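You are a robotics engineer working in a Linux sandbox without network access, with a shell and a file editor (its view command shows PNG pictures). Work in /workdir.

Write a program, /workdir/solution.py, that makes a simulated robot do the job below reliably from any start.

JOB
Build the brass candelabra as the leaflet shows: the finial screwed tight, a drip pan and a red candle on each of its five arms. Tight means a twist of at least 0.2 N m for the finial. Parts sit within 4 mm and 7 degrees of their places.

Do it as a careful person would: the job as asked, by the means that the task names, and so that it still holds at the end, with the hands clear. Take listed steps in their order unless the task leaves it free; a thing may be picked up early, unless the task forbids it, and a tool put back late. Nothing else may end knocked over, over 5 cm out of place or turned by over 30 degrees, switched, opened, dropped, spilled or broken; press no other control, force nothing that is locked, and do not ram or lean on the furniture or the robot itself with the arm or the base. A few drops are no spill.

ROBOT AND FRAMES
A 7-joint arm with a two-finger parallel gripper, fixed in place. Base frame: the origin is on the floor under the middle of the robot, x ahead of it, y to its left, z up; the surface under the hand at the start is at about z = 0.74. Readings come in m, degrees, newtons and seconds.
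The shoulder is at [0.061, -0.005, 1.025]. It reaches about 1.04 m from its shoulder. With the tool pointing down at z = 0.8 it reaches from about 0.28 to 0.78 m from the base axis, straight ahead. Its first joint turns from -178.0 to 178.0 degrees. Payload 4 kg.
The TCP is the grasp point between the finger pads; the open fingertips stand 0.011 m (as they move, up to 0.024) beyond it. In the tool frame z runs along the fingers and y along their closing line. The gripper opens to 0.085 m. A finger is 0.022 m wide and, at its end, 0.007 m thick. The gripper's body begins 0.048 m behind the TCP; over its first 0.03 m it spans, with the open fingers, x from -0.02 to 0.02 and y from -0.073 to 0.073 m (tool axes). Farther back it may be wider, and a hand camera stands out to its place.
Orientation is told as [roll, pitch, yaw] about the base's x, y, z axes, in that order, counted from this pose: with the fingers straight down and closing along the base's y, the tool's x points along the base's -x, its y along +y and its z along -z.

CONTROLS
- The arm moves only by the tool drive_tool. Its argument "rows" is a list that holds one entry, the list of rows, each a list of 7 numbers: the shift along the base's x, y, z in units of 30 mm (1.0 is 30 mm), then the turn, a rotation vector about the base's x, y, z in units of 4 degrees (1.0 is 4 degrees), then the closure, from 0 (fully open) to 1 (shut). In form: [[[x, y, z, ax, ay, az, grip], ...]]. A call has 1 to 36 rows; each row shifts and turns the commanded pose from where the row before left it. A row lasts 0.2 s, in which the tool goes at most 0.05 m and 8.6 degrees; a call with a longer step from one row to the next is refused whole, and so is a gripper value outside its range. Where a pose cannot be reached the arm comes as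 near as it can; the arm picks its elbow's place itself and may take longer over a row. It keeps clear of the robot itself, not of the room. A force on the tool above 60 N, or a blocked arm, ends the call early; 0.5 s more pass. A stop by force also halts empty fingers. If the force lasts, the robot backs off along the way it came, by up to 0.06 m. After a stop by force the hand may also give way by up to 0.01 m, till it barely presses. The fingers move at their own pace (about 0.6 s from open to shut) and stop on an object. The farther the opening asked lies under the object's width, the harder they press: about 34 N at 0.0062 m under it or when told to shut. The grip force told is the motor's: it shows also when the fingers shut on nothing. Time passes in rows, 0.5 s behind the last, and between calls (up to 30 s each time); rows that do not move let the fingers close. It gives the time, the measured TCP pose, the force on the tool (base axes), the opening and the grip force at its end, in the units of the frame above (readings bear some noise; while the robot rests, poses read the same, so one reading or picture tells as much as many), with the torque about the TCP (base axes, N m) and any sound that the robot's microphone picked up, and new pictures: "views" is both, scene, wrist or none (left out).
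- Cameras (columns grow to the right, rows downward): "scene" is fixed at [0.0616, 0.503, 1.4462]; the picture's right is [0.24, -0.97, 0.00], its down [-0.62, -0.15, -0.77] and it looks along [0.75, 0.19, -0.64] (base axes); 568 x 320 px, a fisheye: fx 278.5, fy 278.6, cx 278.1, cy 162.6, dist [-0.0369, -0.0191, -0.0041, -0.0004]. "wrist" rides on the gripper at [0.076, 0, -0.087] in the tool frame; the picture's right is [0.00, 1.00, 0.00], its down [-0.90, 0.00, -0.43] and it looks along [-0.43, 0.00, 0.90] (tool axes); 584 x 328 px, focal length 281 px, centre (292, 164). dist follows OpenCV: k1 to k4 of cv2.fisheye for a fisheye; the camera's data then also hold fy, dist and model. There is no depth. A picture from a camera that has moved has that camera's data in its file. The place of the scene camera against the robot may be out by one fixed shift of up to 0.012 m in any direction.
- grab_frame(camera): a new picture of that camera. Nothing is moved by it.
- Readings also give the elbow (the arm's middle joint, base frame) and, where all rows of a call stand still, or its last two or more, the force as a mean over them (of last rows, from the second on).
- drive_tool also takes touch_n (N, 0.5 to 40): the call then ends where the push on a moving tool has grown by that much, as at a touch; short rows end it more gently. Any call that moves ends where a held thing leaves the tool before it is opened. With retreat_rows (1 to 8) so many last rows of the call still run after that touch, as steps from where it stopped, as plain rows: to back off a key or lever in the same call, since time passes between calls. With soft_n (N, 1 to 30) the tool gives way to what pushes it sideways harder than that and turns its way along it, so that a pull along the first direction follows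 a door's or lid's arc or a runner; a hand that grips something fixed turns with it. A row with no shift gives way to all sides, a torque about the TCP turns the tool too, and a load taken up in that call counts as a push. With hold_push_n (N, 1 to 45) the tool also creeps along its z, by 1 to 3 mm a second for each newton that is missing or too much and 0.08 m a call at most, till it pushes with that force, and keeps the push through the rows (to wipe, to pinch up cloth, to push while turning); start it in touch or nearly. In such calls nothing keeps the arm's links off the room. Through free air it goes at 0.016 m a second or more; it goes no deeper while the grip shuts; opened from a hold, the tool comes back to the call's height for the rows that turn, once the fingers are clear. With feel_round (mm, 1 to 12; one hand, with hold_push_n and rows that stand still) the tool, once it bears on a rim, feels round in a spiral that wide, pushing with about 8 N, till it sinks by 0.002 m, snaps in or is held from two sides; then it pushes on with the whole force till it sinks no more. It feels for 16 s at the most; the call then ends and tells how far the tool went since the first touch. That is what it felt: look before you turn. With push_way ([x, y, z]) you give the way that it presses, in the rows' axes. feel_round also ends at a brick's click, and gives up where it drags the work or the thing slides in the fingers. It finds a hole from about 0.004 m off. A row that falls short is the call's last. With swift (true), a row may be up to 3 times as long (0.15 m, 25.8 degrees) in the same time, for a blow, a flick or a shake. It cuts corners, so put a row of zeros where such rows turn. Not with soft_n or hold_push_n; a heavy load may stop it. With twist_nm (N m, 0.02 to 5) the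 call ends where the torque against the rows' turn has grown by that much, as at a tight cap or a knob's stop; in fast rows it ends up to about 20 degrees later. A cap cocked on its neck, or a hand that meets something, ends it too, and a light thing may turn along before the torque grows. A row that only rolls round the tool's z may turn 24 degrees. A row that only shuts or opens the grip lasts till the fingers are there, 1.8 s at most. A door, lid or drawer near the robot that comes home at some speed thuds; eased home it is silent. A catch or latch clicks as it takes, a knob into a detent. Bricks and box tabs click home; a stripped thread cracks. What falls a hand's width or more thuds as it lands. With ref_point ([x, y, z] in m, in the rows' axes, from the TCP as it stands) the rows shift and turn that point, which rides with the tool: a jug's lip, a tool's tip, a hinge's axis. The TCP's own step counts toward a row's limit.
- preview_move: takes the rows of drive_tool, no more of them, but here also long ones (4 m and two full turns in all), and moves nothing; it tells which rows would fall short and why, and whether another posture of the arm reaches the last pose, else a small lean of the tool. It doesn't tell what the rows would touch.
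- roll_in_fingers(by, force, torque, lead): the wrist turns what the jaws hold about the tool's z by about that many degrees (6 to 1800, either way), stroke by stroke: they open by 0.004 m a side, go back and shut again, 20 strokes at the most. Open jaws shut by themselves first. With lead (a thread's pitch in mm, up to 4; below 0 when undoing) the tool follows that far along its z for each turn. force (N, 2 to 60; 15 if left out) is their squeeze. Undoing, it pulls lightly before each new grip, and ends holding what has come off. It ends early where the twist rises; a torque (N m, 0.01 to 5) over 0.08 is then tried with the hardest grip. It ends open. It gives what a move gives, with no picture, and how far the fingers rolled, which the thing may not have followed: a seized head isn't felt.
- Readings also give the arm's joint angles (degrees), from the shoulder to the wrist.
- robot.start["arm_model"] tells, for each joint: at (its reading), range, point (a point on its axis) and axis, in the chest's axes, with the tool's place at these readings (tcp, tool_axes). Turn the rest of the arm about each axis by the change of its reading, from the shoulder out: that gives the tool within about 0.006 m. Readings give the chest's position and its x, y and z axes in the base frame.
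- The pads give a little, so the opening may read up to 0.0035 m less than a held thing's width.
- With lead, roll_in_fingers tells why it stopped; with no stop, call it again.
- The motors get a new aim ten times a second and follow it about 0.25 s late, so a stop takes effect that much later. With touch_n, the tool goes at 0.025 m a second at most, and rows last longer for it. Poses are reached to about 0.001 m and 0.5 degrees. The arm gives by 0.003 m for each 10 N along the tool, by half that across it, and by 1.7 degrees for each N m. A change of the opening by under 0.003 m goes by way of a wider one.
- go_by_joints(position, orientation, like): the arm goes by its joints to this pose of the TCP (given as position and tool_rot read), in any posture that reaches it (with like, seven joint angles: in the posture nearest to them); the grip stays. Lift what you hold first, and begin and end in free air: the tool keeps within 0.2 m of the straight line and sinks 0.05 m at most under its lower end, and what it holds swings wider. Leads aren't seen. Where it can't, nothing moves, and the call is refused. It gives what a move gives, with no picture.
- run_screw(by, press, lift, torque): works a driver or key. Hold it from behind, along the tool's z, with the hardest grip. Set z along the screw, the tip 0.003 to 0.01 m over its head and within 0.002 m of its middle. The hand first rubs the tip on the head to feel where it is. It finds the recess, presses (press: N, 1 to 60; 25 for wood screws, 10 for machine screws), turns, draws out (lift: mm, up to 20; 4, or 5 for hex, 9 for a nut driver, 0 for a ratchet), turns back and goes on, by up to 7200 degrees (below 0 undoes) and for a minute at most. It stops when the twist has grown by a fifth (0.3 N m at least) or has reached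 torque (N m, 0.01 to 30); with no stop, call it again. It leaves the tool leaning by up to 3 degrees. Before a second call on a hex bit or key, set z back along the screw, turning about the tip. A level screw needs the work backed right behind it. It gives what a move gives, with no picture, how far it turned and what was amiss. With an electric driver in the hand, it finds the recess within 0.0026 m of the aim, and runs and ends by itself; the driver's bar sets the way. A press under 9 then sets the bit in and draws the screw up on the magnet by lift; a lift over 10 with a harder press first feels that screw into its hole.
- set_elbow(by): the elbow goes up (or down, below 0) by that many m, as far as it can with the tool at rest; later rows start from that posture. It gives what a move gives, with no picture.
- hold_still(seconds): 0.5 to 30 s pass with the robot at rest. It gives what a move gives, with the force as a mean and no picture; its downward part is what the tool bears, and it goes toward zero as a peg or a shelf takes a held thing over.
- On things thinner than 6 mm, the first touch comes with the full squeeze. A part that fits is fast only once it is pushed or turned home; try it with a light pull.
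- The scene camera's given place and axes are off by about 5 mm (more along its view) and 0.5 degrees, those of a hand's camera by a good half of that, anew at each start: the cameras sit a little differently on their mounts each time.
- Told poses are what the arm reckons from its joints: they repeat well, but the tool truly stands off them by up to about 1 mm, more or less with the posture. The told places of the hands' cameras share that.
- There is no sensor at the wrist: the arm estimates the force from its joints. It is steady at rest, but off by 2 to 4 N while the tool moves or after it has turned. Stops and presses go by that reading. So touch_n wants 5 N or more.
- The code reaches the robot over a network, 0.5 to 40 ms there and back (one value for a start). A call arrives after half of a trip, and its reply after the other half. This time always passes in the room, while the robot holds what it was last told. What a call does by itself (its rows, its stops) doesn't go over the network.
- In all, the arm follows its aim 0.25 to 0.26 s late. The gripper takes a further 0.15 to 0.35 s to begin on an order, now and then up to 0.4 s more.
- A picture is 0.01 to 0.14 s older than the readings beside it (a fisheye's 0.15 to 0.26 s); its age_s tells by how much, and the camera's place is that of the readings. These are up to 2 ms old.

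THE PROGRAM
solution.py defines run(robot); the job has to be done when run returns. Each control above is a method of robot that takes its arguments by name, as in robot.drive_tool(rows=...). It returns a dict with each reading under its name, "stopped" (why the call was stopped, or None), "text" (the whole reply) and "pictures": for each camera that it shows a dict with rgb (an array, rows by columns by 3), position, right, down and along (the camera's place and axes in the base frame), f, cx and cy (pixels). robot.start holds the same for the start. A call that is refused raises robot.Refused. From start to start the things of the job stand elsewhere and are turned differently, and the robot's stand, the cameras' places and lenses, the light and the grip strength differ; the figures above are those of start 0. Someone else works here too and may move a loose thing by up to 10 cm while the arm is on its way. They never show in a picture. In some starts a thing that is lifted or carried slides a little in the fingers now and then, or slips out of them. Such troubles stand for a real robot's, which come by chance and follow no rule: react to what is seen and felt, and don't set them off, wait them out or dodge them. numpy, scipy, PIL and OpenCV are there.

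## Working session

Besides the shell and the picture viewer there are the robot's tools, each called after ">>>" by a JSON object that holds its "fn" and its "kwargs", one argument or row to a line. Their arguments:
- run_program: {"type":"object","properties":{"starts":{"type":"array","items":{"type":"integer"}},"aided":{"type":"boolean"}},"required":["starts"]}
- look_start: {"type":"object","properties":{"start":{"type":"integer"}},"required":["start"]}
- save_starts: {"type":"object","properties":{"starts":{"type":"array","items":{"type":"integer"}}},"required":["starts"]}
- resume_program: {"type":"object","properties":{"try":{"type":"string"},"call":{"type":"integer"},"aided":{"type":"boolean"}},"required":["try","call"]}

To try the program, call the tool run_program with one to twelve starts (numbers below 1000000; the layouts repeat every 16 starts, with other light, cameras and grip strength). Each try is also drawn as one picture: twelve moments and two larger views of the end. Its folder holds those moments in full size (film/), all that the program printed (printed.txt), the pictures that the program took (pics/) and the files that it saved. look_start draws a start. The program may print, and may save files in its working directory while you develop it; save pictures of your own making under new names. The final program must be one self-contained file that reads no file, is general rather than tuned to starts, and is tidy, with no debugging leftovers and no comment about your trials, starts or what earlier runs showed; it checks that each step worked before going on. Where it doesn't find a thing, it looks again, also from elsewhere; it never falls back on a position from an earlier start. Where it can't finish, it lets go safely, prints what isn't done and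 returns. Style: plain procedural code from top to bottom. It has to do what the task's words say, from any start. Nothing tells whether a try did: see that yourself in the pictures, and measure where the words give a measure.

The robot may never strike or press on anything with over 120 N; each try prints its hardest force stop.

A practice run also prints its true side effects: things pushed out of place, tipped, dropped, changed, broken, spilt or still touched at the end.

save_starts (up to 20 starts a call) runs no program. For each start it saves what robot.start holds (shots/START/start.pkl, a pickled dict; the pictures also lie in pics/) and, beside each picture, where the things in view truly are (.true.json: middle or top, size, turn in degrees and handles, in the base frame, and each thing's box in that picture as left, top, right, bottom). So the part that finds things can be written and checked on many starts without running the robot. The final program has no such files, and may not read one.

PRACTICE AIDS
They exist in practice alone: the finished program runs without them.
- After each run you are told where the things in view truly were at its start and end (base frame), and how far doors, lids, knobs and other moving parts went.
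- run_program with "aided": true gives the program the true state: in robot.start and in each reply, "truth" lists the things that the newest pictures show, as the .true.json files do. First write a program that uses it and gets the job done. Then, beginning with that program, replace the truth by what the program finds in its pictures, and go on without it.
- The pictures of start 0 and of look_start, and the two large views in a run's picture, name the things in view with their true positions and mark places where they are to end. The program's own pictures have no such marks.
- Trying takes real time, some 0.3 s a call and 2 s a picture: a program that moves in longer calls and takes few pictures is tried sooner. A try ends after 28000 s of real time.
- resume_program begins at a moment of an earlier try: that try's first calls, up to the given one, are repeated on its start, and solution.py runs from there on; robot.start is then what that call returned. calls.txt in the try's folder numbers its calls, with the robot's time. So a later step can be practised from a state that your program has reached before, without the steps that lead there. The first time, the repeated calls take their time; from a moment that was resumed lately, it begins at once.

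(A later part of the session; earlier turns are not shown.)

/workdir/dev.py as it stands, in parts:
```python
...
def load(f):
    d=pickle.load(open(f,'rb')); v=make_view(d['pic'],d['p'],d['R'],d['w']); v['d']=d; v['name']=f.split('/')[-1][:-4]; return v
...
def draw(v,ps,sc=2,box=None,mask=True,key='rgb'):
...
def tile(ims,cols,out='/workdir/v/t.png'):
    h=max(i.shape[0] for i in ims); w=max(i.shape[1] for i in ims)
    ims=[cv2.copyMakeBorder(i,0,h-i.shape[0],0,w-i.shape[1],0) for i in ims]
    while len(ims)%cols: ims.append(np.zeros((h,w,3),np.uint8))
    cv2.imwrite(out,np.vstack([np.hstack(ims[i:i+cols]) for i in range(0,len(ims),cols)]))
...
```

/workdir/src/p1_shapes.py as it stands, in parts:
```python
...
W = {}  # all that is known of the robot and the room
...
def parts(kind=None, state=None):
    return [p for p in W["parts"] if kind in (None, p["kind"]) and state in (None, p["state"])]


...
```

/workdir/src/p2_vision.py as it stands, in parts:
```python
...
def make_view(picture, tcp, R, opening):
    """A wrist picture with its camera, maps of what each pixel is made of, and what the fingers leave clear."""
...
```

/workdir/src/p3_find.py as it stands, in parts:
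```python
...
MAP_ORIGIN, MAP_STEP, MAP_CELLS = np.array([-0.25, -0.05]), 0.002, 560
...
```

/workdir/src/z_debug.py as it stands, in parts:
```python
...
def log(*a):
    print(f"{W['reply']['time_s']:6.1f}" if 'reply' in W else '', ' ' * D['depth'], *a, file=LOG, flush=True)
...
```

View /workdir/runs/012_start0/film.png

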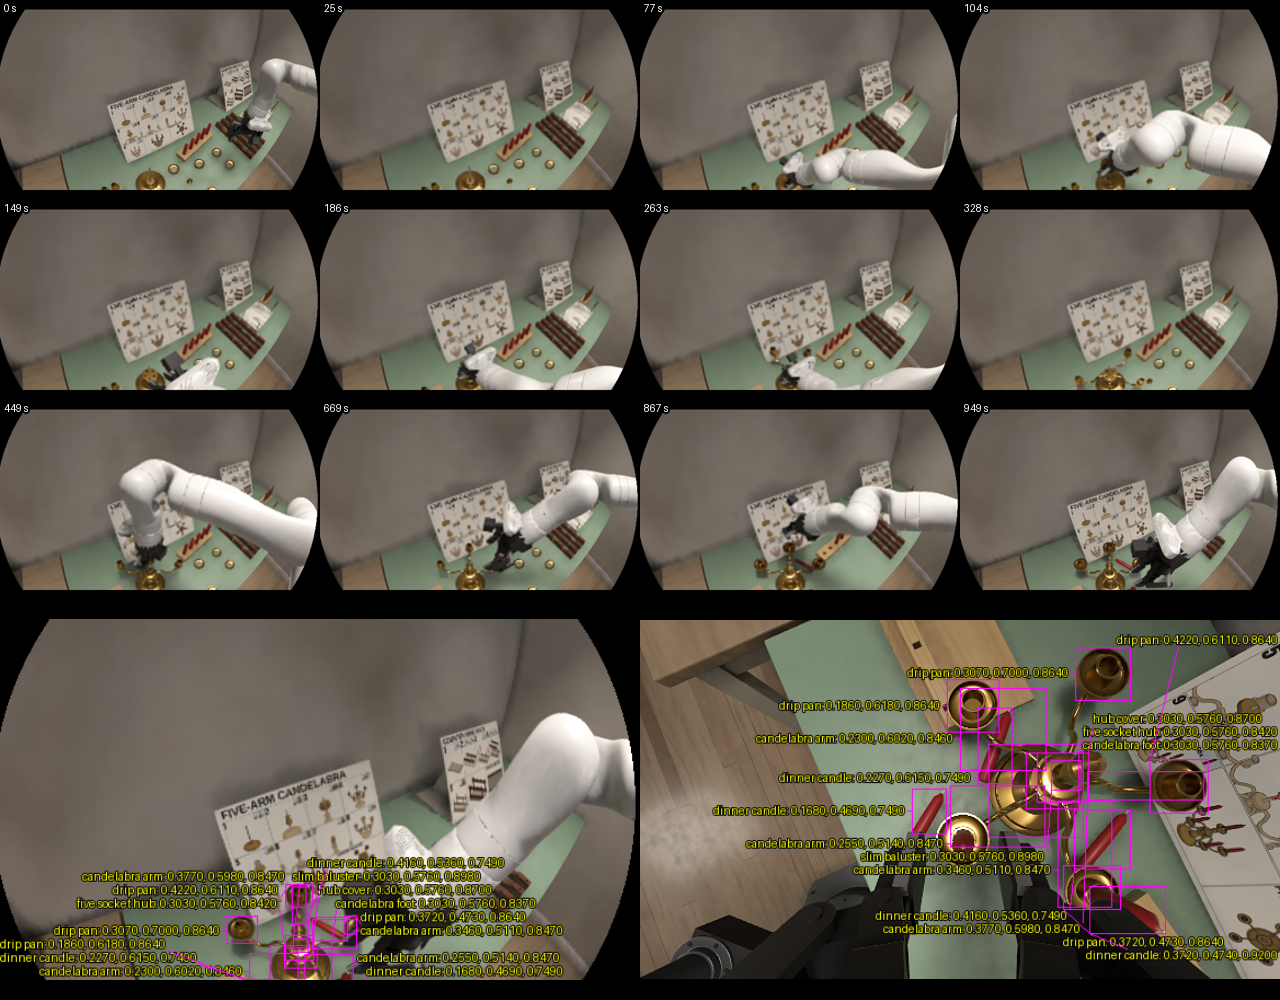

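```bash
cd /workdir; grep -v '> travel\|< show\| look ' runs/012_start0/log.txt | cut -c1-190 | sed 's/  */ /g; s/stopped in row \([0-9]*\): the force on the tool changed.*F/TOUCH \1 F/' | awk 'NR<=75 || /mount_next cover/{f=1} /mount_next (arm|pan)/&&NR>45{f=0} f' | head -120; tail -1 runs/012_start0/log.txt
```

```text
 1.1 > mount_next thick
 1.1 > survey
 28.9 > regain [287.6 404.7 988.6] h125/l25
 36.7 < survey fix [-0.7 0.4 -6. ] [-0.3 -0.6 3.4] table 0.7402 missing []
 36.7 > clear_sweep
 36.7 > pick thick
 54.5 < confirm 0.87 err [-0.6 -0.4 0.7] tilt 0.0/0 yaw 0.0/-45.0
 57.4 < feel_to miss [ 0. -0.5 0.2] F [1.3, 1.0, 0.7]
 58.9 < close_on w 0.0388 miss [ 0. -0.2 0.2] F [0.7, 0.9, -0.7]
 60.0 > stack thick
 65.2 < study_hold 0.89 err [ 0.3 0.3 -0.3] tilt 0.2/0 yaw -86.2/-135.0 hold [-7.5 -0.1 34.4] w 0.0388
 65.2 < find_rod [303.3 576.3 740.2] 0.87 err [0.3 0.3 0.2] tilt 0.0/0 yaw -0.0/-55.0
 69.4 < settle miss [-0.1 -0. 0.1] F [-1.1, -0.4, -4.1]
 70.7 < feel_to miss [ 0.6 0.4 -0.2] F [0.9, 1.1, -3.3]
 70.7 < enter True miss [ 0.6 0.4 -8.2] F [0.9, 1.1, -3.3]
 77.0 < feel_to miss [ 0.5 -0.6 0.7] F [0.0, -1.0, -3.2]
 81.0 < verify 0.86 [-0.2 -0.5 -0. ] err [ 0.1 -0.2 0.7] tilt 0.0/0 yaw -86.2/-137.0
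 81.0 > mount_next hub
 81.0 > pick hub
 87.0 < confirm 0.79 err [-0.4 -0. 0.2] tilt 0.0/0 yaw 6.0/-66.0
 89.8 < feel_to miss [ 0.1 -0.3 0.3] F [-1.9, -1.1, -2.9]
 91.9 < close_on w 0.0616 miss [ 0.1 -0.1 0.6] F [0.1, -0.1, -2.3]
 93.0 > stack hub
 99.0 < study_hold 0.86 err [-0.2 0.2 0.2] tilt 0.1/0 yaw -95.0/-167.0 hold [-7.1 -0.1 25.6] w 0.0616
 99.0 < find_rod [303.2 576.1 740.2] 0.94 err [0.2 0.1 0.2] tilt 0.0/0 yaw -0.0/-55.0
 102.6 < settle miss [-0.1 0. -0.2] F [-2.1, 0.8, -5.2]
 103.9 < feel_to miss [-0.2 -0.2 -0. ] F [0.4, 0.3, -4.1]
 103.9 < enter True miss [-0.2 -0.2 -8. ] F [0.4, 0.3, -4.1]
 108.2 < feel_to miss [ 0.2 -0.6 -0.1] F [-0.9, -1.7, -5.5]
 111.7 < verify 0.51 [0.1 0.2 0. ] err [0.3 0.2 0.2] tilt 0.0/0 yaw -94.9/-167.0
 111.7 > mount_next arm
 111.7 > clear_sweep
 111.7 < plan_arms 13 [pan]
 111.7 > pick pan
 117.9 < confirm 0.83 err [ 0.1 -0.2 0.5] tilt 0.0/0 yaw -0.0/-68.0
 120.6 < feel_to miss [-0.1 0.3 -0.1] F [0.7, 0.2, 1.0]
 122.7 < close_on w 0.0553 miss [-0.2 0. 0.3] F [-1.6, -0.5, 1.0]
 123.8 > put_down pan
 132.2 < feel_to miss [ 0.4 -1.2 0.3] F [0.3, 0.4, 0.1]
 135.5 < confirm 0.98 err [ 0.3 -0.2 0.5] tilt 0.0/0 yaw 159.5/92.0
 135.5 > pick_arm arm
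 135.5 > flip_wrist True
 153.0 < confirm 0.84 err [ 33.6 -33.3 0.1] tilt 3.8/4 yaw 46.0/46.0
 155.8 < feel_to miss [ 0.5 -0.5 -0.1] F [-1.2, 1.6, 0.3]
 157.3 < close_on w 0.0119 miss [ 0.1 -0.1 -0.1] F [-1.4, 0.7, -0.7]
 159.9 > plug_in arm
 163.2 < study_hold 0.88 err [ 81.3 -112.9 171.7] tilt 0.8/4 yaw 49.2/46.0 hold [-15.5 0. 22.2] w 0.0119
 163.2 < find_rod [303.7 575.9 740.2] 0.74 err [ 0.7 -0.1 0.2] tilt 0.0/0 yaw -0.0/-55.0
 163.2 < find_hub 0.88 off rod [-0.3 -0.2 91. ] err [ 0.4 -0.3 0.2] tilt 0.3/0 yaw -94.6/-167.0
 169.6 < settle miss [-0.1 -0.1 -0.2] F [1.2, 0.1, -1.6]
 173.7 < feel_to miss [-0.1 0.1 0.4] F [-2.1, 0.7, -0.2]
 174.8 < settle miss [-0.1 0.1 0. ] F [-0.6, 1.2, -1.8]
 176.1 < feel_to miss [ 0.1 -0.2 -0.1] F [-0.7, -0.2, -0.8]
 176.1 < enter True miss [ 0.1 -0.2 -6.1] F [-0.7, -0.2, -0.8]
 177.1 < feel_to miss [-0. -0.3 -0.1] F [-0.4, -0.8, -0.3]
 189.6 < find_hub 0.50 off rod [ 0.2 -0.4 91. ] err [-0.1 -0.4 -0.8] tilt 0.2/3 yaw -166.1/122.0
 189.6 > clear_sweep
 189.6 > pick_arm arm
 193.6 > regain [ 9.7 757.2 897.4] h46/l46
 200.1 < confirm 0.92 err [-0.5 -0.5 -0.2] tilt 4.0/4 yaw 46.0/46.0
 202.9 < feel_to miss [-0.4 0.4 -0.5] F [2.6, -2.4, 0.0]
 204.4 < close_on w 0.0119 miss [ 0.3 0.4 -0.2] F [3.5, -1.5, 0.1]
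 207.1 > plug_in arm
 211.5 < study_hold 0.86 err [ 0. -0.9 0.1] tilt 0.4/0 yaw 49.6/50.0 hold [-16.1 0.1 21.5] w 0.0119
 211.5 < find_rod [303.7 575.9 740.2] 0.66 err [ 0.7 -0.1 0.2] tilt 0.0/0 yaw -0.0/-55.0
 211.5 < find_hub 0.80 off rod [ 0.1 -0.1 91. ] err [ 0.1 -0.2 -0.8] tilt 1.7/3 yaw -166.2/122.0
 214.8 < settle miss [ 0.1 -0.2 -0.6] F [0.9, -1.1, -1.1]
 218.8 < feel_to miss [-0.2 0.1 -0.4] F [1.2, 0.2, -1.1]
 219.9 < settle miss [-0.2 0. 0.1] F [0.6, 1.0, -0.5]
 221.2 < feel_to miss [-0.7 -0.3 0.3] F [-1.7, -2.6, -0.5]
 221.2 < enter True miss [-0.7 -0.3 -5.7] F [-1.7, -2.6, -0.5]
 222.2 < feel_to miss [-0.4 -0. 0. ] F [-1.4, 0.5, -1.3]
 236.2 < find_hub 0.49 off rod [ 0.4 -0.5 91. ] err [ 1. -0.8 -0.8] tilt 1.0/3 yaw 122.9/50.0
 362.2 > mount_next cover
 362.2 > pick cover
 362.2 > flip_wrist False
 379.9 < confirm 0.88 err [-0.7 -0.1 0.7] tilt 0.0/0 yaw -0.0/-24.0
 382.8 < feel_to miss [-0.2 -0.3 -0. ] F [-0.1, -1.3, -1.2]
 384.5 < close_on w 0.0497 miss [-0.4 0.1 -0. ] F [0.8, 0.0, -1.3]
 386.1 > stack cover
 391.9 < study_hold 0.77 err [0.4 0.2 0.6] tilt 0.2/0 yaw -105.5/-135.0 hold [-3.2 -0.1 24.5] w 0.0479
 391.9 < find_rod [303.5 576.2 740.2] 0.91 err [0.5 0.2 0.2] tilt 0.0/0 yaw -0.0/-55.0
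 394.7 < settle miss [-0.2 -0.1 -0. ] F [-1.1, 0.5, -1.3]
 396.1 < feel_to miss [0.1 0.4 0.4] F [0.3, 0.6, -1.3]
 396.1 < enter True miss [ 0.1 0.4 -7.6] F [0.3, 0.6, -1.3]
 399.0 < feel_to miss [0.1 0.5 0.9] F [-0.2, -0.8, -1.5]
 402.1 < verify 0.74 [-0.1 -0.2 0. ] err [ 0.4 0. -0.8] tilt 0.0/0 yaw -106.0/-135.0
 402.1 > mount_next slim
 402.1 > pick slim
 406.4 < confirm 0.90 err [-0.6 0.5 0.7] tilt 0.0/0 yaw -0.0/-39.0
 409.1 < feel_to miss [0. 0.2 0.1] F [0.5, -0.5, 0.0]
 410.6 < close_on w 0.0255 miss [ 0. 0.1 -0. ] F [0.4, -0.4, -0.1]
 411.7 > stack slim
 415.4 < study_hold 0.84 err [-0.4 0.8 0.6] tilt 0.1/0 yaw -27.3/-66.0 hold [-10.2 -0.2 43.6] w 0.0255
 415.4 < find_rod [303.4 576.3 740.2] 0.91 err [0.4 0.3 0.2] tilt 0.0/0 yaw -0.0/-55.0
 419.4 < settle miss [ 0.1 -0.1 0.3] F [0.0, -0.2, -2.7]
 420.7 < feel_to miss [ 0.2 0.4 -0.4] F [-0.6, -0.6, -0.1]
 420.7 < enter True miss [ 0.2 0.4 -8.4] F [-0.6, -0.6, -0.1]
 423.2 < feel_to miss [ 0. -0.1 0.1] F [0.6, -0.1, -0.7]
 426.3 < verify 0.81 [-0.2 -0.3 0. ] err [ 0.2 0. -0.8] tilt 0.0/0 yaw -27.3/-66.0
 426.3 > mount_next finial
 426.3 > pick finial
 433.0 < confirm 0.75 no truth
 435.7 < feel_to miss [0.2 0.4 0.5] F [3.1, 0.8, -0.2]
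 437.4 < close_on w 0.0262 miss [0.2 0.5 0.5] F [2.8, 0.0, -0.5]
 438.6 > screw_on finial
 445.4 < study_hold 0.74 no truth hold [-0.5 -0.2 27.6] w 0.0262
 445.4 < find_rod [303.4 576.3 740.2] 0.90 err [0.4 0.3 0.2] tilt 0.0/0 yaw -0.0/-55.0
 454.1 < settle miss [-0.4 0.3 0.4] F [3.2, 0.5, -2.9]
 455.4 < feel_to miss [-0.5 -0.7 -1.1] F [-1.8, -1.0, 0.5]
 455.4 < enter True miss [-0.5 -0.7 -5.1] F [-1.8, -1.0, 0.5]
 514.7 # 261 fingers rolled: 720.0 F [-0.9, -1.4, 0.1] w 0.0399
 574.5 # 262 fingers rolled: 720.0 F [-0.4, -0.2, -0.1] w 0.0399
 635.0 # 263 fingers rolled: 720.0 F [-0.2, -0.5, 1.1] w 0.0399
 653.4 # 264 fingers rolled: 153.0 | stopped: the twist at the wrist rose to the torque asked for F [-1.6, 0.4, 0.1] w 0.0392
 656.6 < verify 0.77 [-0.3 0.1 0. ] no truth
 949.3  end; real 1989 cpu 46
```

```bash
cd /workdir; cat > lg.sh <<'E'
# usage: lg.sh run from to
grep -v '> travel\|< show' /workdir/runs/$1/log.txt | awk -v a=${2:-0} -v b=${3:-99999} '$1>=a && $1<=b' | sed 's/  */ /g; s/stopped in row \([0-9]*\): the force on the tool changed.*F/TOUCH \1 F/; s/ call / c/; s/look \([0-9]*\)_[a-z_]*/pic\1/' | cut -c1-${4:-170}
E
sh lg.sh 012_start0 657 | grep -v 'settle\|pic[0-9]\|> pick\|> onto\|enter True' | awk '$1<715 || $1>815' | head -90
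```

```text
 668.6 < find_rod [303.4 576. 740.2] 0.78 err [ 0.4 -0. 0.2] tilt 0.0/0 yaw -0.0/-55.0
 668.6 < study_cups 0.78 err [-1.4 -0.7 0.2] tilt 0.1/0 yaw 16.1/16.0; 0.76 err [ 0.4 -0.3 0.6] tilt 0.7/0 yaw 160.4/160.0; 0.78 err [0.6 0.3 1.4] tilt 0.6/0 yaw -127.6/-
 677.6 < confirm 0.97 err [ 0.2 -0.2 0.5] tilt 0.0/0 yaw 159.5/92.0
 680.3 < feel_to miss [ 0.2 -0.5 -0.5] F [-1.7, -1.0, 1.5]
 682.0 < close_on w 0.056 miss [-0.2 -0.4 -0.2] F [-0.2, -1.5, -0.1]
 688.4 < study_hold 0.86 err [-0.4 -0.5 0.3] tilt 0.0/0 yaw -134.6/158.0 hold [-6.8 -0.1 23.5] w 0.056
 688.4 < find_cup 0.75 cup [307.2 698.9 884. ] err [-72.5 54.7 -0.2] tilt 0.3/0 yaw 88.1/16.0
 695.0 < feel_to miss [-0.2 0.2 -0.4] F [0.1, 0.6, -0.3]
 696.2 < feel_to miss [-0.1 0.5 -0.2] F [0.8, -1.0, 0.3]
 699.5 < verify 0.77 [-0.1 0.1 -0. ] err [-0. 0.1 0.2] tilt 1.1/0 yaw 88.1/158.0
 699.5 > mount_next pan
 704.7 < confirm 1.00 err [-0.4 -0.5 0.5] tilt 0.0/0 yaw -0.0/-60.0
 707.6 < feel_to miss [0.2 0.3 0.1] F [-0.9, -0.4, 1.0]
 709.1 < close_on w 0.0553 miss [0.6 0. 0.2] F [-1.9, -0.5, -0.4]
 816.4 < close_on w 0.0168 miss [-0.2 -0.1 0.2] F [-0.7, 1.3, -1.9]
 823.1 < study_hold 0.96 err [-2.4 -7.2 -0.9] tilt 12.0/0 yaw 84.0/48.0 hold [-57.8 0.3 76.1] w 0.0168
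 823.1 < find_cup 0.62 cup [307.6 698.8 884. ] err [-72.4 54.6 -0.2] tilt 0.4/0 yaw 87.9/16.0
 831.4 < feel_to miss [ 0.2 -0.2 3.6] F [-1.4, -0.4, 5.0]
 835.1 # 385 the tool went since the first touch: [0.0009, 0.001, -0.0189] | stopped in row 2: it sank and bears again, or is held from two sides; the commanded pose is n
 835.9 < feel_to miss [ 0.5 0.7 -0.2] F [3.3, 3.2, 1.2]
 837.4 # 387 heard: thud, thud F [-0.1, 0.8, -2.6] w 0.0315
 839.0 < verify 0.75 [-1.3 -4.8 0. ] err [ 80.3 81.2 167.7] tilt 2.6/91 yaw 88.0/0.0
 839.0 > mount_next candle
 844.4 < confirm 0.79 err [-2.5 -0.1 0.2] tilt 0.0/0 yaw 0.0/-36.0
 847.1 < feel_to miss [ 0. -0.2 -0.5] F [2.3, -0.5, -0.4]
 848.8 < close_on w 0.0171 miss [-0.1 0.2 -0.3] F [1.3, -0.3, -1.0]
 854.8 < study_hold 0.90 err [-3.4 -7. 1.2] tilt 11.7/1 yaw 78.1/42.0 hold [-55.6 0.2 74.1] w 0.0171
 854.8 < find_cup 0.66 cup [420.4 610.4 885.3] err [-0.6 -0.8 0.7] tilt 0.5/0 yaw 16.6/16.0
 858.3 < feel_to miss [0.7 0.2 3.9] F [-1.0, -1.6, 5.7]
 862.7 # 403 the tool went since the first touch: [0.0005, 0.001, -0.0181] | stopped in row 2: it sank and bears again, or is held from two sides; the commanded pose is n
 863.4 < feel_to miss [0.8 0.8 0.5] F [1.3, 1.2, 1.5]
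 864.9 # 405 heard: thud, thud F [0.4, 0.2, -2.1] w 0.0325
 866.7 < verify 0.84 [ 0.2 -2.6 -0. ] err [ 4.4 73. 169.1] tilt 1.3/91 yaw 16.6/160.0
 866.7 > mount_next candle
 871.2 < confirm 0.69 err [-1.6 0.3 0.2] tilt 0.0/0 yaw -0.0/-36.0
 873.9 < feel_to miss [-0.1 -0.2 -0.2] F [0.9, 0.5, 1.6]
 875.4 < close_on w 0.0168 miss [-0.1 -0.2 -0.1] F [0.2, 0.7, 1.5]
 882.9 < study_hold 0.75 err [ 1.9 -7.6 -3.2] tilt 12.1/1 yaw 120.3/84.0 hold [-58.9 -0.8 77.6] w 0.0168
 882.9 < find_cup 0.53 cup [185.2 616.4 882.8] err [-0.6 -0.6 0.2] tilt 0.9/0 yaw 160.9/160.0
 887.7 < feel_to miss [-0.1 0.3 2.5] F [-1.4, 1.4, 1.9]
 893.9 # 422 the tool went since the first touch: [-0.002, 0.0012, -0.0185] | stopped in row 2: it sank and bears again, or is held from two sides; the commanded pose is 
 894.6 < feel_to miss [-0.7 0.7 -0.9] F [-2.4, 1.7, -0.2]
 896.1 # 424 heard: thud, thud F [-0.2, 1.0, -0.3] w 0.0315
 897.7 < verify 0.79 [ 1.5 -0.4 0. ] err [-41.3 1.5 166.6] tilt 1.5/91 yaw 160.9/0.0
 897.7 > mount_next candle
 904.1 < confirm 0.76 err [ 186.6 -165.4 54.2] tilt 0.0/91 yaw -0.0/160.0
 906.8 < feel_to miss [0.1 0.8 0. ] F [-0.7, -0.3, 2.9]
 908.5 < close_on w 0.0171 miss [0.1 0.8 0. ] F [-0.8, -0.4, 2.3]
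 915.8 < study_hold 0.99 err [ -68.2 -118.7 214.1] tilt 0.4/91 yaw 112.4/160.0 hold [-43.5 0.1 89.3] w 0.0171
 915.8 < find_cup 0.55 cup [370.2 474.2 888.3] err [-0.7 0.8 2.8] tilt 1.7/0 yaw -56.3/-56.0
 921.9 < feel_to miss [ 0.2 -0.1 -0.9] F [-0.1, -2.1, 1.5]
 923.0 < feel_to miss [ 0.2 -0.4 0.7] F [3.1, 1.5, 0.4]
 926.3 < verify 0.89 [ 1. 1.7 -0. ] err [-45.4 -59.8 172.1] tilt 1.3/91 yaw -56.3/160.0
 926.3 > mount_next candle
 930.1 < confirm 0.56 err [ 225.9 -192.8 54.2] tilt 0.0/91 yaw 0.0/160.0
 932.8 < feel_to miss [-0.4 0.8 0.2] F [-0.4, 0.4, 0.2]
 934.3 < close_on w 0.0171 miss [-0.4 0.8 0.1] F [-0.9, 0.3, -0.4]
 940.1 < study_hold 0.99 err [ 50.9 -51.9 210.8] tilt 0.5/91 yaw 40.0/-13.0 hold [-45.7 0.1 90.3] w 0.0171
 940.1 < find_cup 0.68 cup [227.1 478.5 886. ] err [0.1 0.7 1.4] tilt 0.6/0 yaw -127.7/-128.0
 943.9 < feel_to miss [ 0.2 0.1 -0.1] F [1.8, -2.1, -0.9]
 945.0 < feel_to miss [-0.1 0.4 0.4] F [-0.6, 1.6, 0.2]
 948.3 < verify 0.81 [-1.8 4. -0. ] err [ 58.9 9.8 169.7] tilt 4.1/91 yaw -127.8/-13.0
 949.3 end; real 1989 cpu 46
```

```bash
cd /workdir; cat >> dev.py <<'E'
def recall(f):
    """load a debug pickle: sets W, returns the view"""
    f=glob.glob(f'/workdir/runs/{f}*.pkl')[0] if not f.endswith('.pkl') else f
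    d=pickle.load(open(f,'rb')); skins=W.get('skins',{}); W.clear(); W.update(d['W'],parts=d['parts'],skins=skins,p=d['p'],R=d['R'],opening=d['w'],clutter=np.zeros((MAP_CELLS,MAP_CELLS),np.float32),stale=False)
    v=make_view(d['pic'],d['p'],d['R'],d['w']); v['d']=d; v['name']=f.split('/')[-2][:3]+'/'+f.split('/')[-1][:-4]; return v
E
cat > sh.py <<'E'
from dev import *
# sh.py run cols scale n1 n2 ...   (n- : no overlay)
ims=[]
for n in sys.argv[4:]:
    v=recall(f"{sys.argv[1]}/{int(n.rstrip('-')):03d}"); ims.append(draw(v,[] if n.endswith('-') else parts(),float(sys.argv[3]),mask=False))
tile(ims,int(sys.argv[2]))
E
ls runs/012_start0/*.pkl | tail -16 | xargs -n1 basename | tr '\n' ' '; n=$(ls runs/012_start0/*.pkl | wc -l); python sh.py 012_start0 3 1 $((n-14))- $((n-13))- $((n-12))- $((n-5))- $((n-4))- $((n-3))- $((n-16))- $((n-15))- $((n-17))-; sh lg.sh 012_start11 | grep 'study_hold\|verify\|!!\|#\|regain\|plan_arms\|find_cup' | cut -c1-125 | tail -62
```

```text
057_onto_cup_verify.pkl 058_pick_confirm.pkl 059_onto_cup_show.pkl 060_onto_cup_verify.pkl 061_pick_confirm.pkl 062_onto_cup_show.pkl 063_onto_cup_verify.pkl 064_pick_confirm.pkl 065_onto_cup_show.pkl 066_onto_cup_verify.pkl 067_pick_confirm.pkl 068_onto_cup_show.pkl 069_onto_cup_verify.pkl 070_pick_confirm.pkl 071_onto_cup_show.pkl 072_onto_cup_verify.pkl  115.2 < study_hold 0.84 err [-0.7 -0.1 -0. ] tilt 0.1/0 yaw -95.2/-167.0 hold [-6.8 -0.1 25.4] w 0.0611
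 127.8 < verify 0.64 [-0.1 0.3 0. ] err [-0.5 0.1 -0. ] tilt 0.0/0 yaw -95.1/-167.0
 127.8 < plan_arms 55 []
 157.1 < study_hold 0.90 err [144.7 -41.4 170.5] tilt 0.1/4 yaw 48.8/48.0 hold [-15.5 0.2 22.8] w 0.0121
 196.4 < study_hold 0.85 err [-0.6 -0.8 1.2] tilt 0.9/1 yaw 49.2/49.0 hold [-15.7 0.3 22.4] w 0.0121
 234.9 < study_hold 0.88 err [-1.2 -1. 1.1] tilt 1.6/2 yaw 48.7/49.0 hold [-15.6 0.2 22.1] w 0.0121
 250.2 # 144 TOUCH 3 F [0.2, -1.0, 2.9] w 0.0121
 253.8 # 145 the tool went since the first touch: [-0.0008, 0.0007, -0.0201] | stopped in row 2: it sank and bears again, or 
 284.1 < study_hold 0.89 err [-1.4 -1.1 1. ] tilt 2.2/2 yaw 48.7/49.0 hold [-15.7 0.2 22.1] w 0.0121
 323.8 < study_hold 0.85 err [-1.7 -0.8 1.2] tilt 1.9/2 yaw 49.5/49.0 hold [-15.5 0.2 22.3] w 0.0121
 371.2 !! close_on the fingers did not close on the cover as they should
 371.2 !! pick the fingers did not close on the cover as they should
 371.2 !! mount_next the fingers did not close on the cover as they should
 399.9 > regain [287.1 407.2 989.8] h125/l25
 428.9 < study_hold 0.86 err [-0.5 -0. -0.8] tilt 4.0/0 yaw -108.6/-145.0 hold [-4. 0. 24.9] w 0.0505
 441.4 < verify 0.49 [-0.8 -0.6 0. ] err [-1.4 -0.5 -1. ] tilt 0.0/1 yaw -108.6/-145.0
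 459.4 < study_hold 0.73 err [-0. 0.4 -0.4] tilt 0.1/0 yaw 60.8/26.0 hold [-14.8 0.1 43. ] w 0.0257
 470.4 < verify 0.80 [-0. 0.5 0. ] err [-0. -0.4 -1. ] tilt 0.0/0 yaw 60.8/26.0
 489.1 < study_hold 0.74 no truth hold [-1.3 0. 27. ] w 0.0267
 500.3 # 291 the tool went since the first touch: [-0.0004, -0.0003, -0.0035] | stopped in row 2: it sank and bears again, or
 559.7 # 292 fingers rolled: 720.0 F [2.5, -0.1, -0.9] w 0.04
 619.4 # 293 fingers rolled: 720.0 F [2.2, 0.0, -2.0] w 0.04
 678.6 # 294 fingers rolled: 720.0 F [1.5, -1.2, -2.8] w 0.0391
 696.5 # 295 fingers rolled: 140.0 | stopped: the twist at the wrist rose to the torque asked for F [1.4, 0.8, -1.4] w 0.04
 699.7 < verify 0.63 [-0.8 0.6 0. ] no truth
 729.1 < study_hold 0.80 err [-0.6 -0.2 -0.6] tilt 0.2/0 yaw -66.0/-102.0 hold [-7.8 -0. 23.2] w 0.0555
 729.1 < find_cup 0.74 cup [385.7 694.7 884.7] err [-1.2 -1.6 0.3] tilt 0.5/0 yaw 54.0/54.0
 738.2 < verify 0.69 [ 0.1 0.3 -0. ] err [-0.1 -0.1 0.9] tilt 2.0/0 yaw 54.0/-103.0
 755.6 < study_hold 0.86 err [-0.4 -0.3 0.1] tilt 0.6/0 yaw -56.8/-105.0 hold [-8. 0.1 23.4] w 0.0533
 755.6 < find_cup 0.83 cup [241.5 694.3 884.2] err [27.7 86.2 -0.2] tilt 0.2/0 yaw 126.4/-162.0
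 770.4 < verify 0.72 [ 0.1 -0.1 -0. ] err [-0.4 0.2 0.4] tilt 0.7/0 yaw 126.4/-105.0
 785.2 < study_hold 0.84 err [-0.1 -0.1 -0.3] tilt 0.3/0 yaw -21.1/-76.0 hold [-7.4 0.2 23.9] w 0.0561
 785.2 < find_cup 0.70 cup [430.9 557.4 885.2] err [-1.9 0.4 0.8] tilt 0.3/0 yaw -17.8/-18.0
 797.3 < verify 0.79 [-0.1 0.2 -0. ] err [-0.3 0.3 1.4] tilt 2.8/0 yaw -17.8/-76.0
 812.4 < study_hold 0.91 err [ -19.7 -186.9 52.2] tilt 2.5/0 yaw 5.8/-105.0 hold [-8.2 0.1 23.4] w 0.0536
 812.4 < find_cup 0.78 cup [197.5 556.6 885.6] err [-0.2 -0. 0.7] tilt 0.9/0 yaw -161.7/-162.0
 821.3 < verify 0.74 [-1.2 0.9 -0. ] err [ -45.9 -136.8 1.8] tilt 3.0/0 yaw -161.7/-105.0
 837.4 < study_hold 0.92 err [-0.6 0.2 -0.3] tilt 0.1/0 yaw 23.7/-22.0 hold [-7.9 0.1 23.4] w 0.0555
 837.4 < find_cup 0.81 cup [314.2 472.1 885.9] err [-0.8 -0.1 1.2] tilt 0.7/0 yaw -89.8/-90.0
 851.0 < verify 0.82 [-0.9 1. -0. ] err [-0.6 -0.5 2.1] tilt 3.4/0 yaw -89.8/-23.0
 870.5 < study_hold 0.97 err [0. 0.8 2.1] tilt 1.1/1 yaw 97.1/58.0 hold [-39.5 -0.6 84.9] w 0.0167
 870.5 < find_cup 0.47 cup [385.3 695.3 884.8] err [-1.3 -1.2 0.3] tilt 0.5/0 yaw 54.4/54.0
 878.8 < verify 0.95 [ 0.2 0.7 -0. ] err [-0.4 -0. -2.4] tilt 0.1/0 yaw 54.4/58.0
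 892.6 < study_hold 0.85 err [-0.5 -0.7 -0.4] tilt 0.8/1 yaw -26.4/-66.0 hold [-41.3 0.8 85.8] w 0.017
 892.6 < find_cup 0.61 cup [241.7 694.2 884.1] err [27.9 86. -0.2] tilt 0.2/0 yaw 126.2/-162.0
 905.9 < verify 0.84 [-0.2 1.3 -0. ] err [-0.3 0.7 -3.1] tilt 0.9/0 yaw 126.2/-66.0
 923.2 < study_hold 0.90 err [-0.9 -0.8 -0.2] tilt 1.0/0 yaw 92.5/53.0 hold [-41.4 -0.1 85.7] w 0.0167
 923.2 < find_cup 0.64 cup [430.8 557.4 885.5] err [-2. 0.4 1. ] tilt 0.4/0 yaw -17.7/-18.0
 931.6 < verify 0.70 [ 2. -0.9 -0. ] err [-0.4 -1.8 -1.7] tilt 1.4/0 yaw -17.7/53.0
 949.2 < study_hold 0.99 err [ -44.5 -206.7 47.5] tilt 11.8/0 yaw 137.1/-66.0 hold [-56.3 0.1 72.4] w 0.017
 949.2 < find_cup 0.70 cup [196.9 556.6 884.9] err [-0.5 -0.1 0.3] tilt 0.5/0 yaw -161.8/-162.0
 954.2 # 470 TOUCH 3 F [-1.2, 0.0, 1.6] w 0.017
 971.3 # 471 the tool went since the first touch: [0.0007, -0.0018, -0.0009] F [-2.4, -0.5, 6.9] w 0.017
 973.5 > regain [ 196.7 487.6 1001.3] h116/l42
 981.4 < study_hold 1.00 err [ -50.8 -196.1 28.3] tilt 1.5/0 yaw 136.3/-66.0 hold [-62.6 -0.3 88.7] w 0.017
 981.4 < find_cup 0.64 cup [196.6 558.2 885.5] err [ 0.1 -0. 0.7] tilt 0.8/0 yaw -162.5/-163.0
 989.9 < study_hold 1.00 err [ -48.4 -198.9 44.7] tilt 0.5/0 yaw 136.6/-66.0 hold [-62.3 -0.3 89. ] w 0.017
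 989.9 < find_cup 0.59 cup [195.8 558.5 884.5] err [-0.3 0.2 0.1] tilt 0.3/0 yaw -162.7/-163.0
1002.8 < verify 0.93 [ 1.5 -1.6 0. ] err [ -46.3 -136.1 -2.7] tilt 2.2/0 yaw -162.7/-66.0
1018.2 < study_hold 1.00 err [-134.8 -144.6 39.7] tilt 0.3/0 yaw 16.2/53.0 hold [-44.6 0.2 90.8] w 0.017
1018.2 < find_cup 0.72 cup [313.9 472.1 885.9] err [-0.2 -0.1 1.2] tilt 0.7/0 yaw -90.0/-90.0
1028.5 < verify 0.74 [-1.4 0.5 0. ] err [-116.9 -85. -1.3] tilt 1.8/0 yaw -90.0/53.0
```

View /workdir/v/t.png

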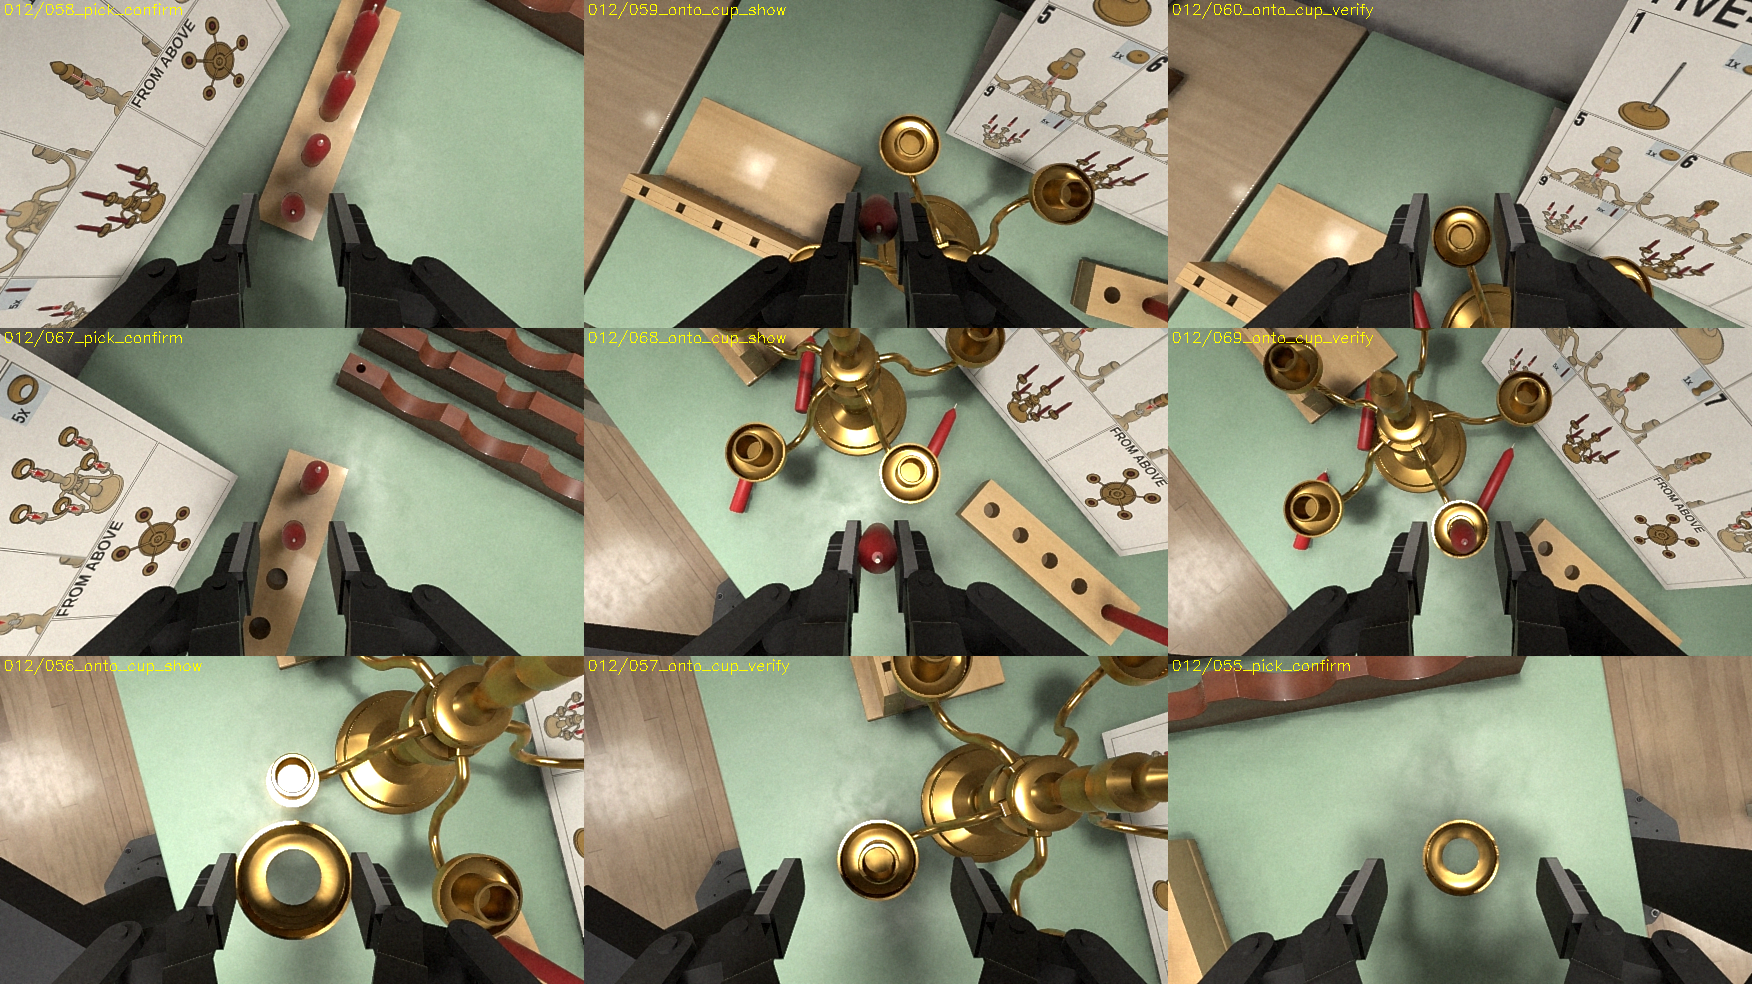

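```bash
cd /workdir; sh lg.sh 012_start11 360 445 | grep -v 'pic0.*look_from'| head -24; sh lg.sh 012_start11 20 70 | head -20;  ls runs/012_start11/*.pkl | xargs -n1 basename | tr '\n' ' ' | sed 's/.pkl//g; s/_[a-z]*_/_/g' | cut -c300-900
```

```text
 364.3 pic031 c211 q [ 24 38 -42 110 15 39 74]
 364.3 < confirm 0.96 err [-0.5 -0.5 0.5] tilt 0.0/0 yaw 0.0/-33.0
 367.1 < feel_to miss [ 0.2 -0.4 -0.5] F [-2.5, 0.7, 0.6]
 371.2 !! close_on the fingers did not close on the cover as they should
 371.2 !! pick the fingers did not close on the cover as they should
 371.2 !! mount_next the fingers did not close on the cover as they should
 371.2 > mount_next cover
 371.2 > survey
 377.3 pic032 c218 q [ 25 2 -26 117 20 23 -26]
 380.3 pic033 c221 q [ 22 4 -25 106 6 46 -10]
 384.4 pic034 c224 q [ 84 23 1 94 27 65 -100]
 388.7 pic035 c227 q [ 56 42 -19 56 13 84 -12]
 392.4 pic036 c230 q [ 52 7 -25 103 10 46 -16]
 397.3 pic037 c233 q [ 73 19 -25 96 31 33 -35]
 399.9 > regain [287.1 407.2 989.8] h125/l25
 407.5 pic038 c239 q [ 44 21 -1 98 -28 61 94]
 407.5 < survey fix [-0.3 -1.4 -4.9] [ 1.4 -2.6 -2.4] table 0.7400 missing []
 407.5 > pick cover
 416.9 pic039 c242 q [ 58 35 -9 102 -12 48 118]
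 416.9 < confirm 0.93 err [ 0.3 -0.5 0.5] tilt 0.0/0 yaw -0.0/-37.0
 419.6 < feel_to miss [ 0.3 -0.2 -0.5] F [0.6, 2.2, -0.6]
 421.8 < close_on w 0.0505 miss [ 0.4 -0.1 -0.4] F [0.5, 2.5, -1.4]
 422.9 > stack cover
 428.9 pic040 c249 q [ 84 27 26 88 -16 53 13]
 23.0 pic005 c16 q [ 67 6 -8 103 7 47 -13]
 27.7 pic006 c19 q [ 82 18 -12 96 22 30 -27]
 31.8 pic007 c22 q [ 4 36 -66 96 12 56 58]
 31.8 < survey fix [-0.3 -1.4 -4.9] [ 1.4 -2.6 -2.4] table 0.7400 missing []
 31.8 > clear_sweep
 49.5 pic008 c25 q [ 22 34 -47 88 14 47 26]
 49.5 < find_rod [341.1 562.2 740. ] 0.90 err [-0.9 0.2 -0. ] tilt 0.0/0 yaw 0.0/-46.0
 53.8 < feel_to miss [ 0.5 -0.2 -0.3] F [-1.2, -1.6, 0.8]
 64.8 pic009 c35 q [ 30 34 -44 86 14 46 22]
 64.8 < find_rod [314.7 595. 740. ] 0.90 err [-0.3 -0. -0. ] tilt 0.0/0 yaw 0.0/-44.0
 64.8 > pick thick
 68.9 pic010 c38 q [ 40 53 -47 84 23 41 43]
 68.9 < confirm 0.85 err [-0.6 -0.4 0.5] tilt 0.0/0 yaw 0.0/-56.0
rm 023_in_show 024_next_in 025_arm_confirm 026_in_show 027_next_in 028_arm_confirm 029_in_show 030_next_in 031_confirm 032_next_survey 033_next_survey 034_next_survey 035_next_survey 036_next_survey 037_next_survey 038_next_survey 039_confirm 040_show 041_verify 042_confirm 043_show 044_verify 045_confirm 046_on_show 047_on_verify 048_next_cups 049_next_cups 050_next_cups 051_confirm 052_cup_show 053_cup_verify 054_confirm 055_cup_show 056_cup_verify 057_confirm 058_cup_show 059_cup_verify 060_confirm 061_cup_show 062_cup_verify 063_confirm 064_cup_show 065_cup_verify 066_confirm 067_cup_show 0
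```

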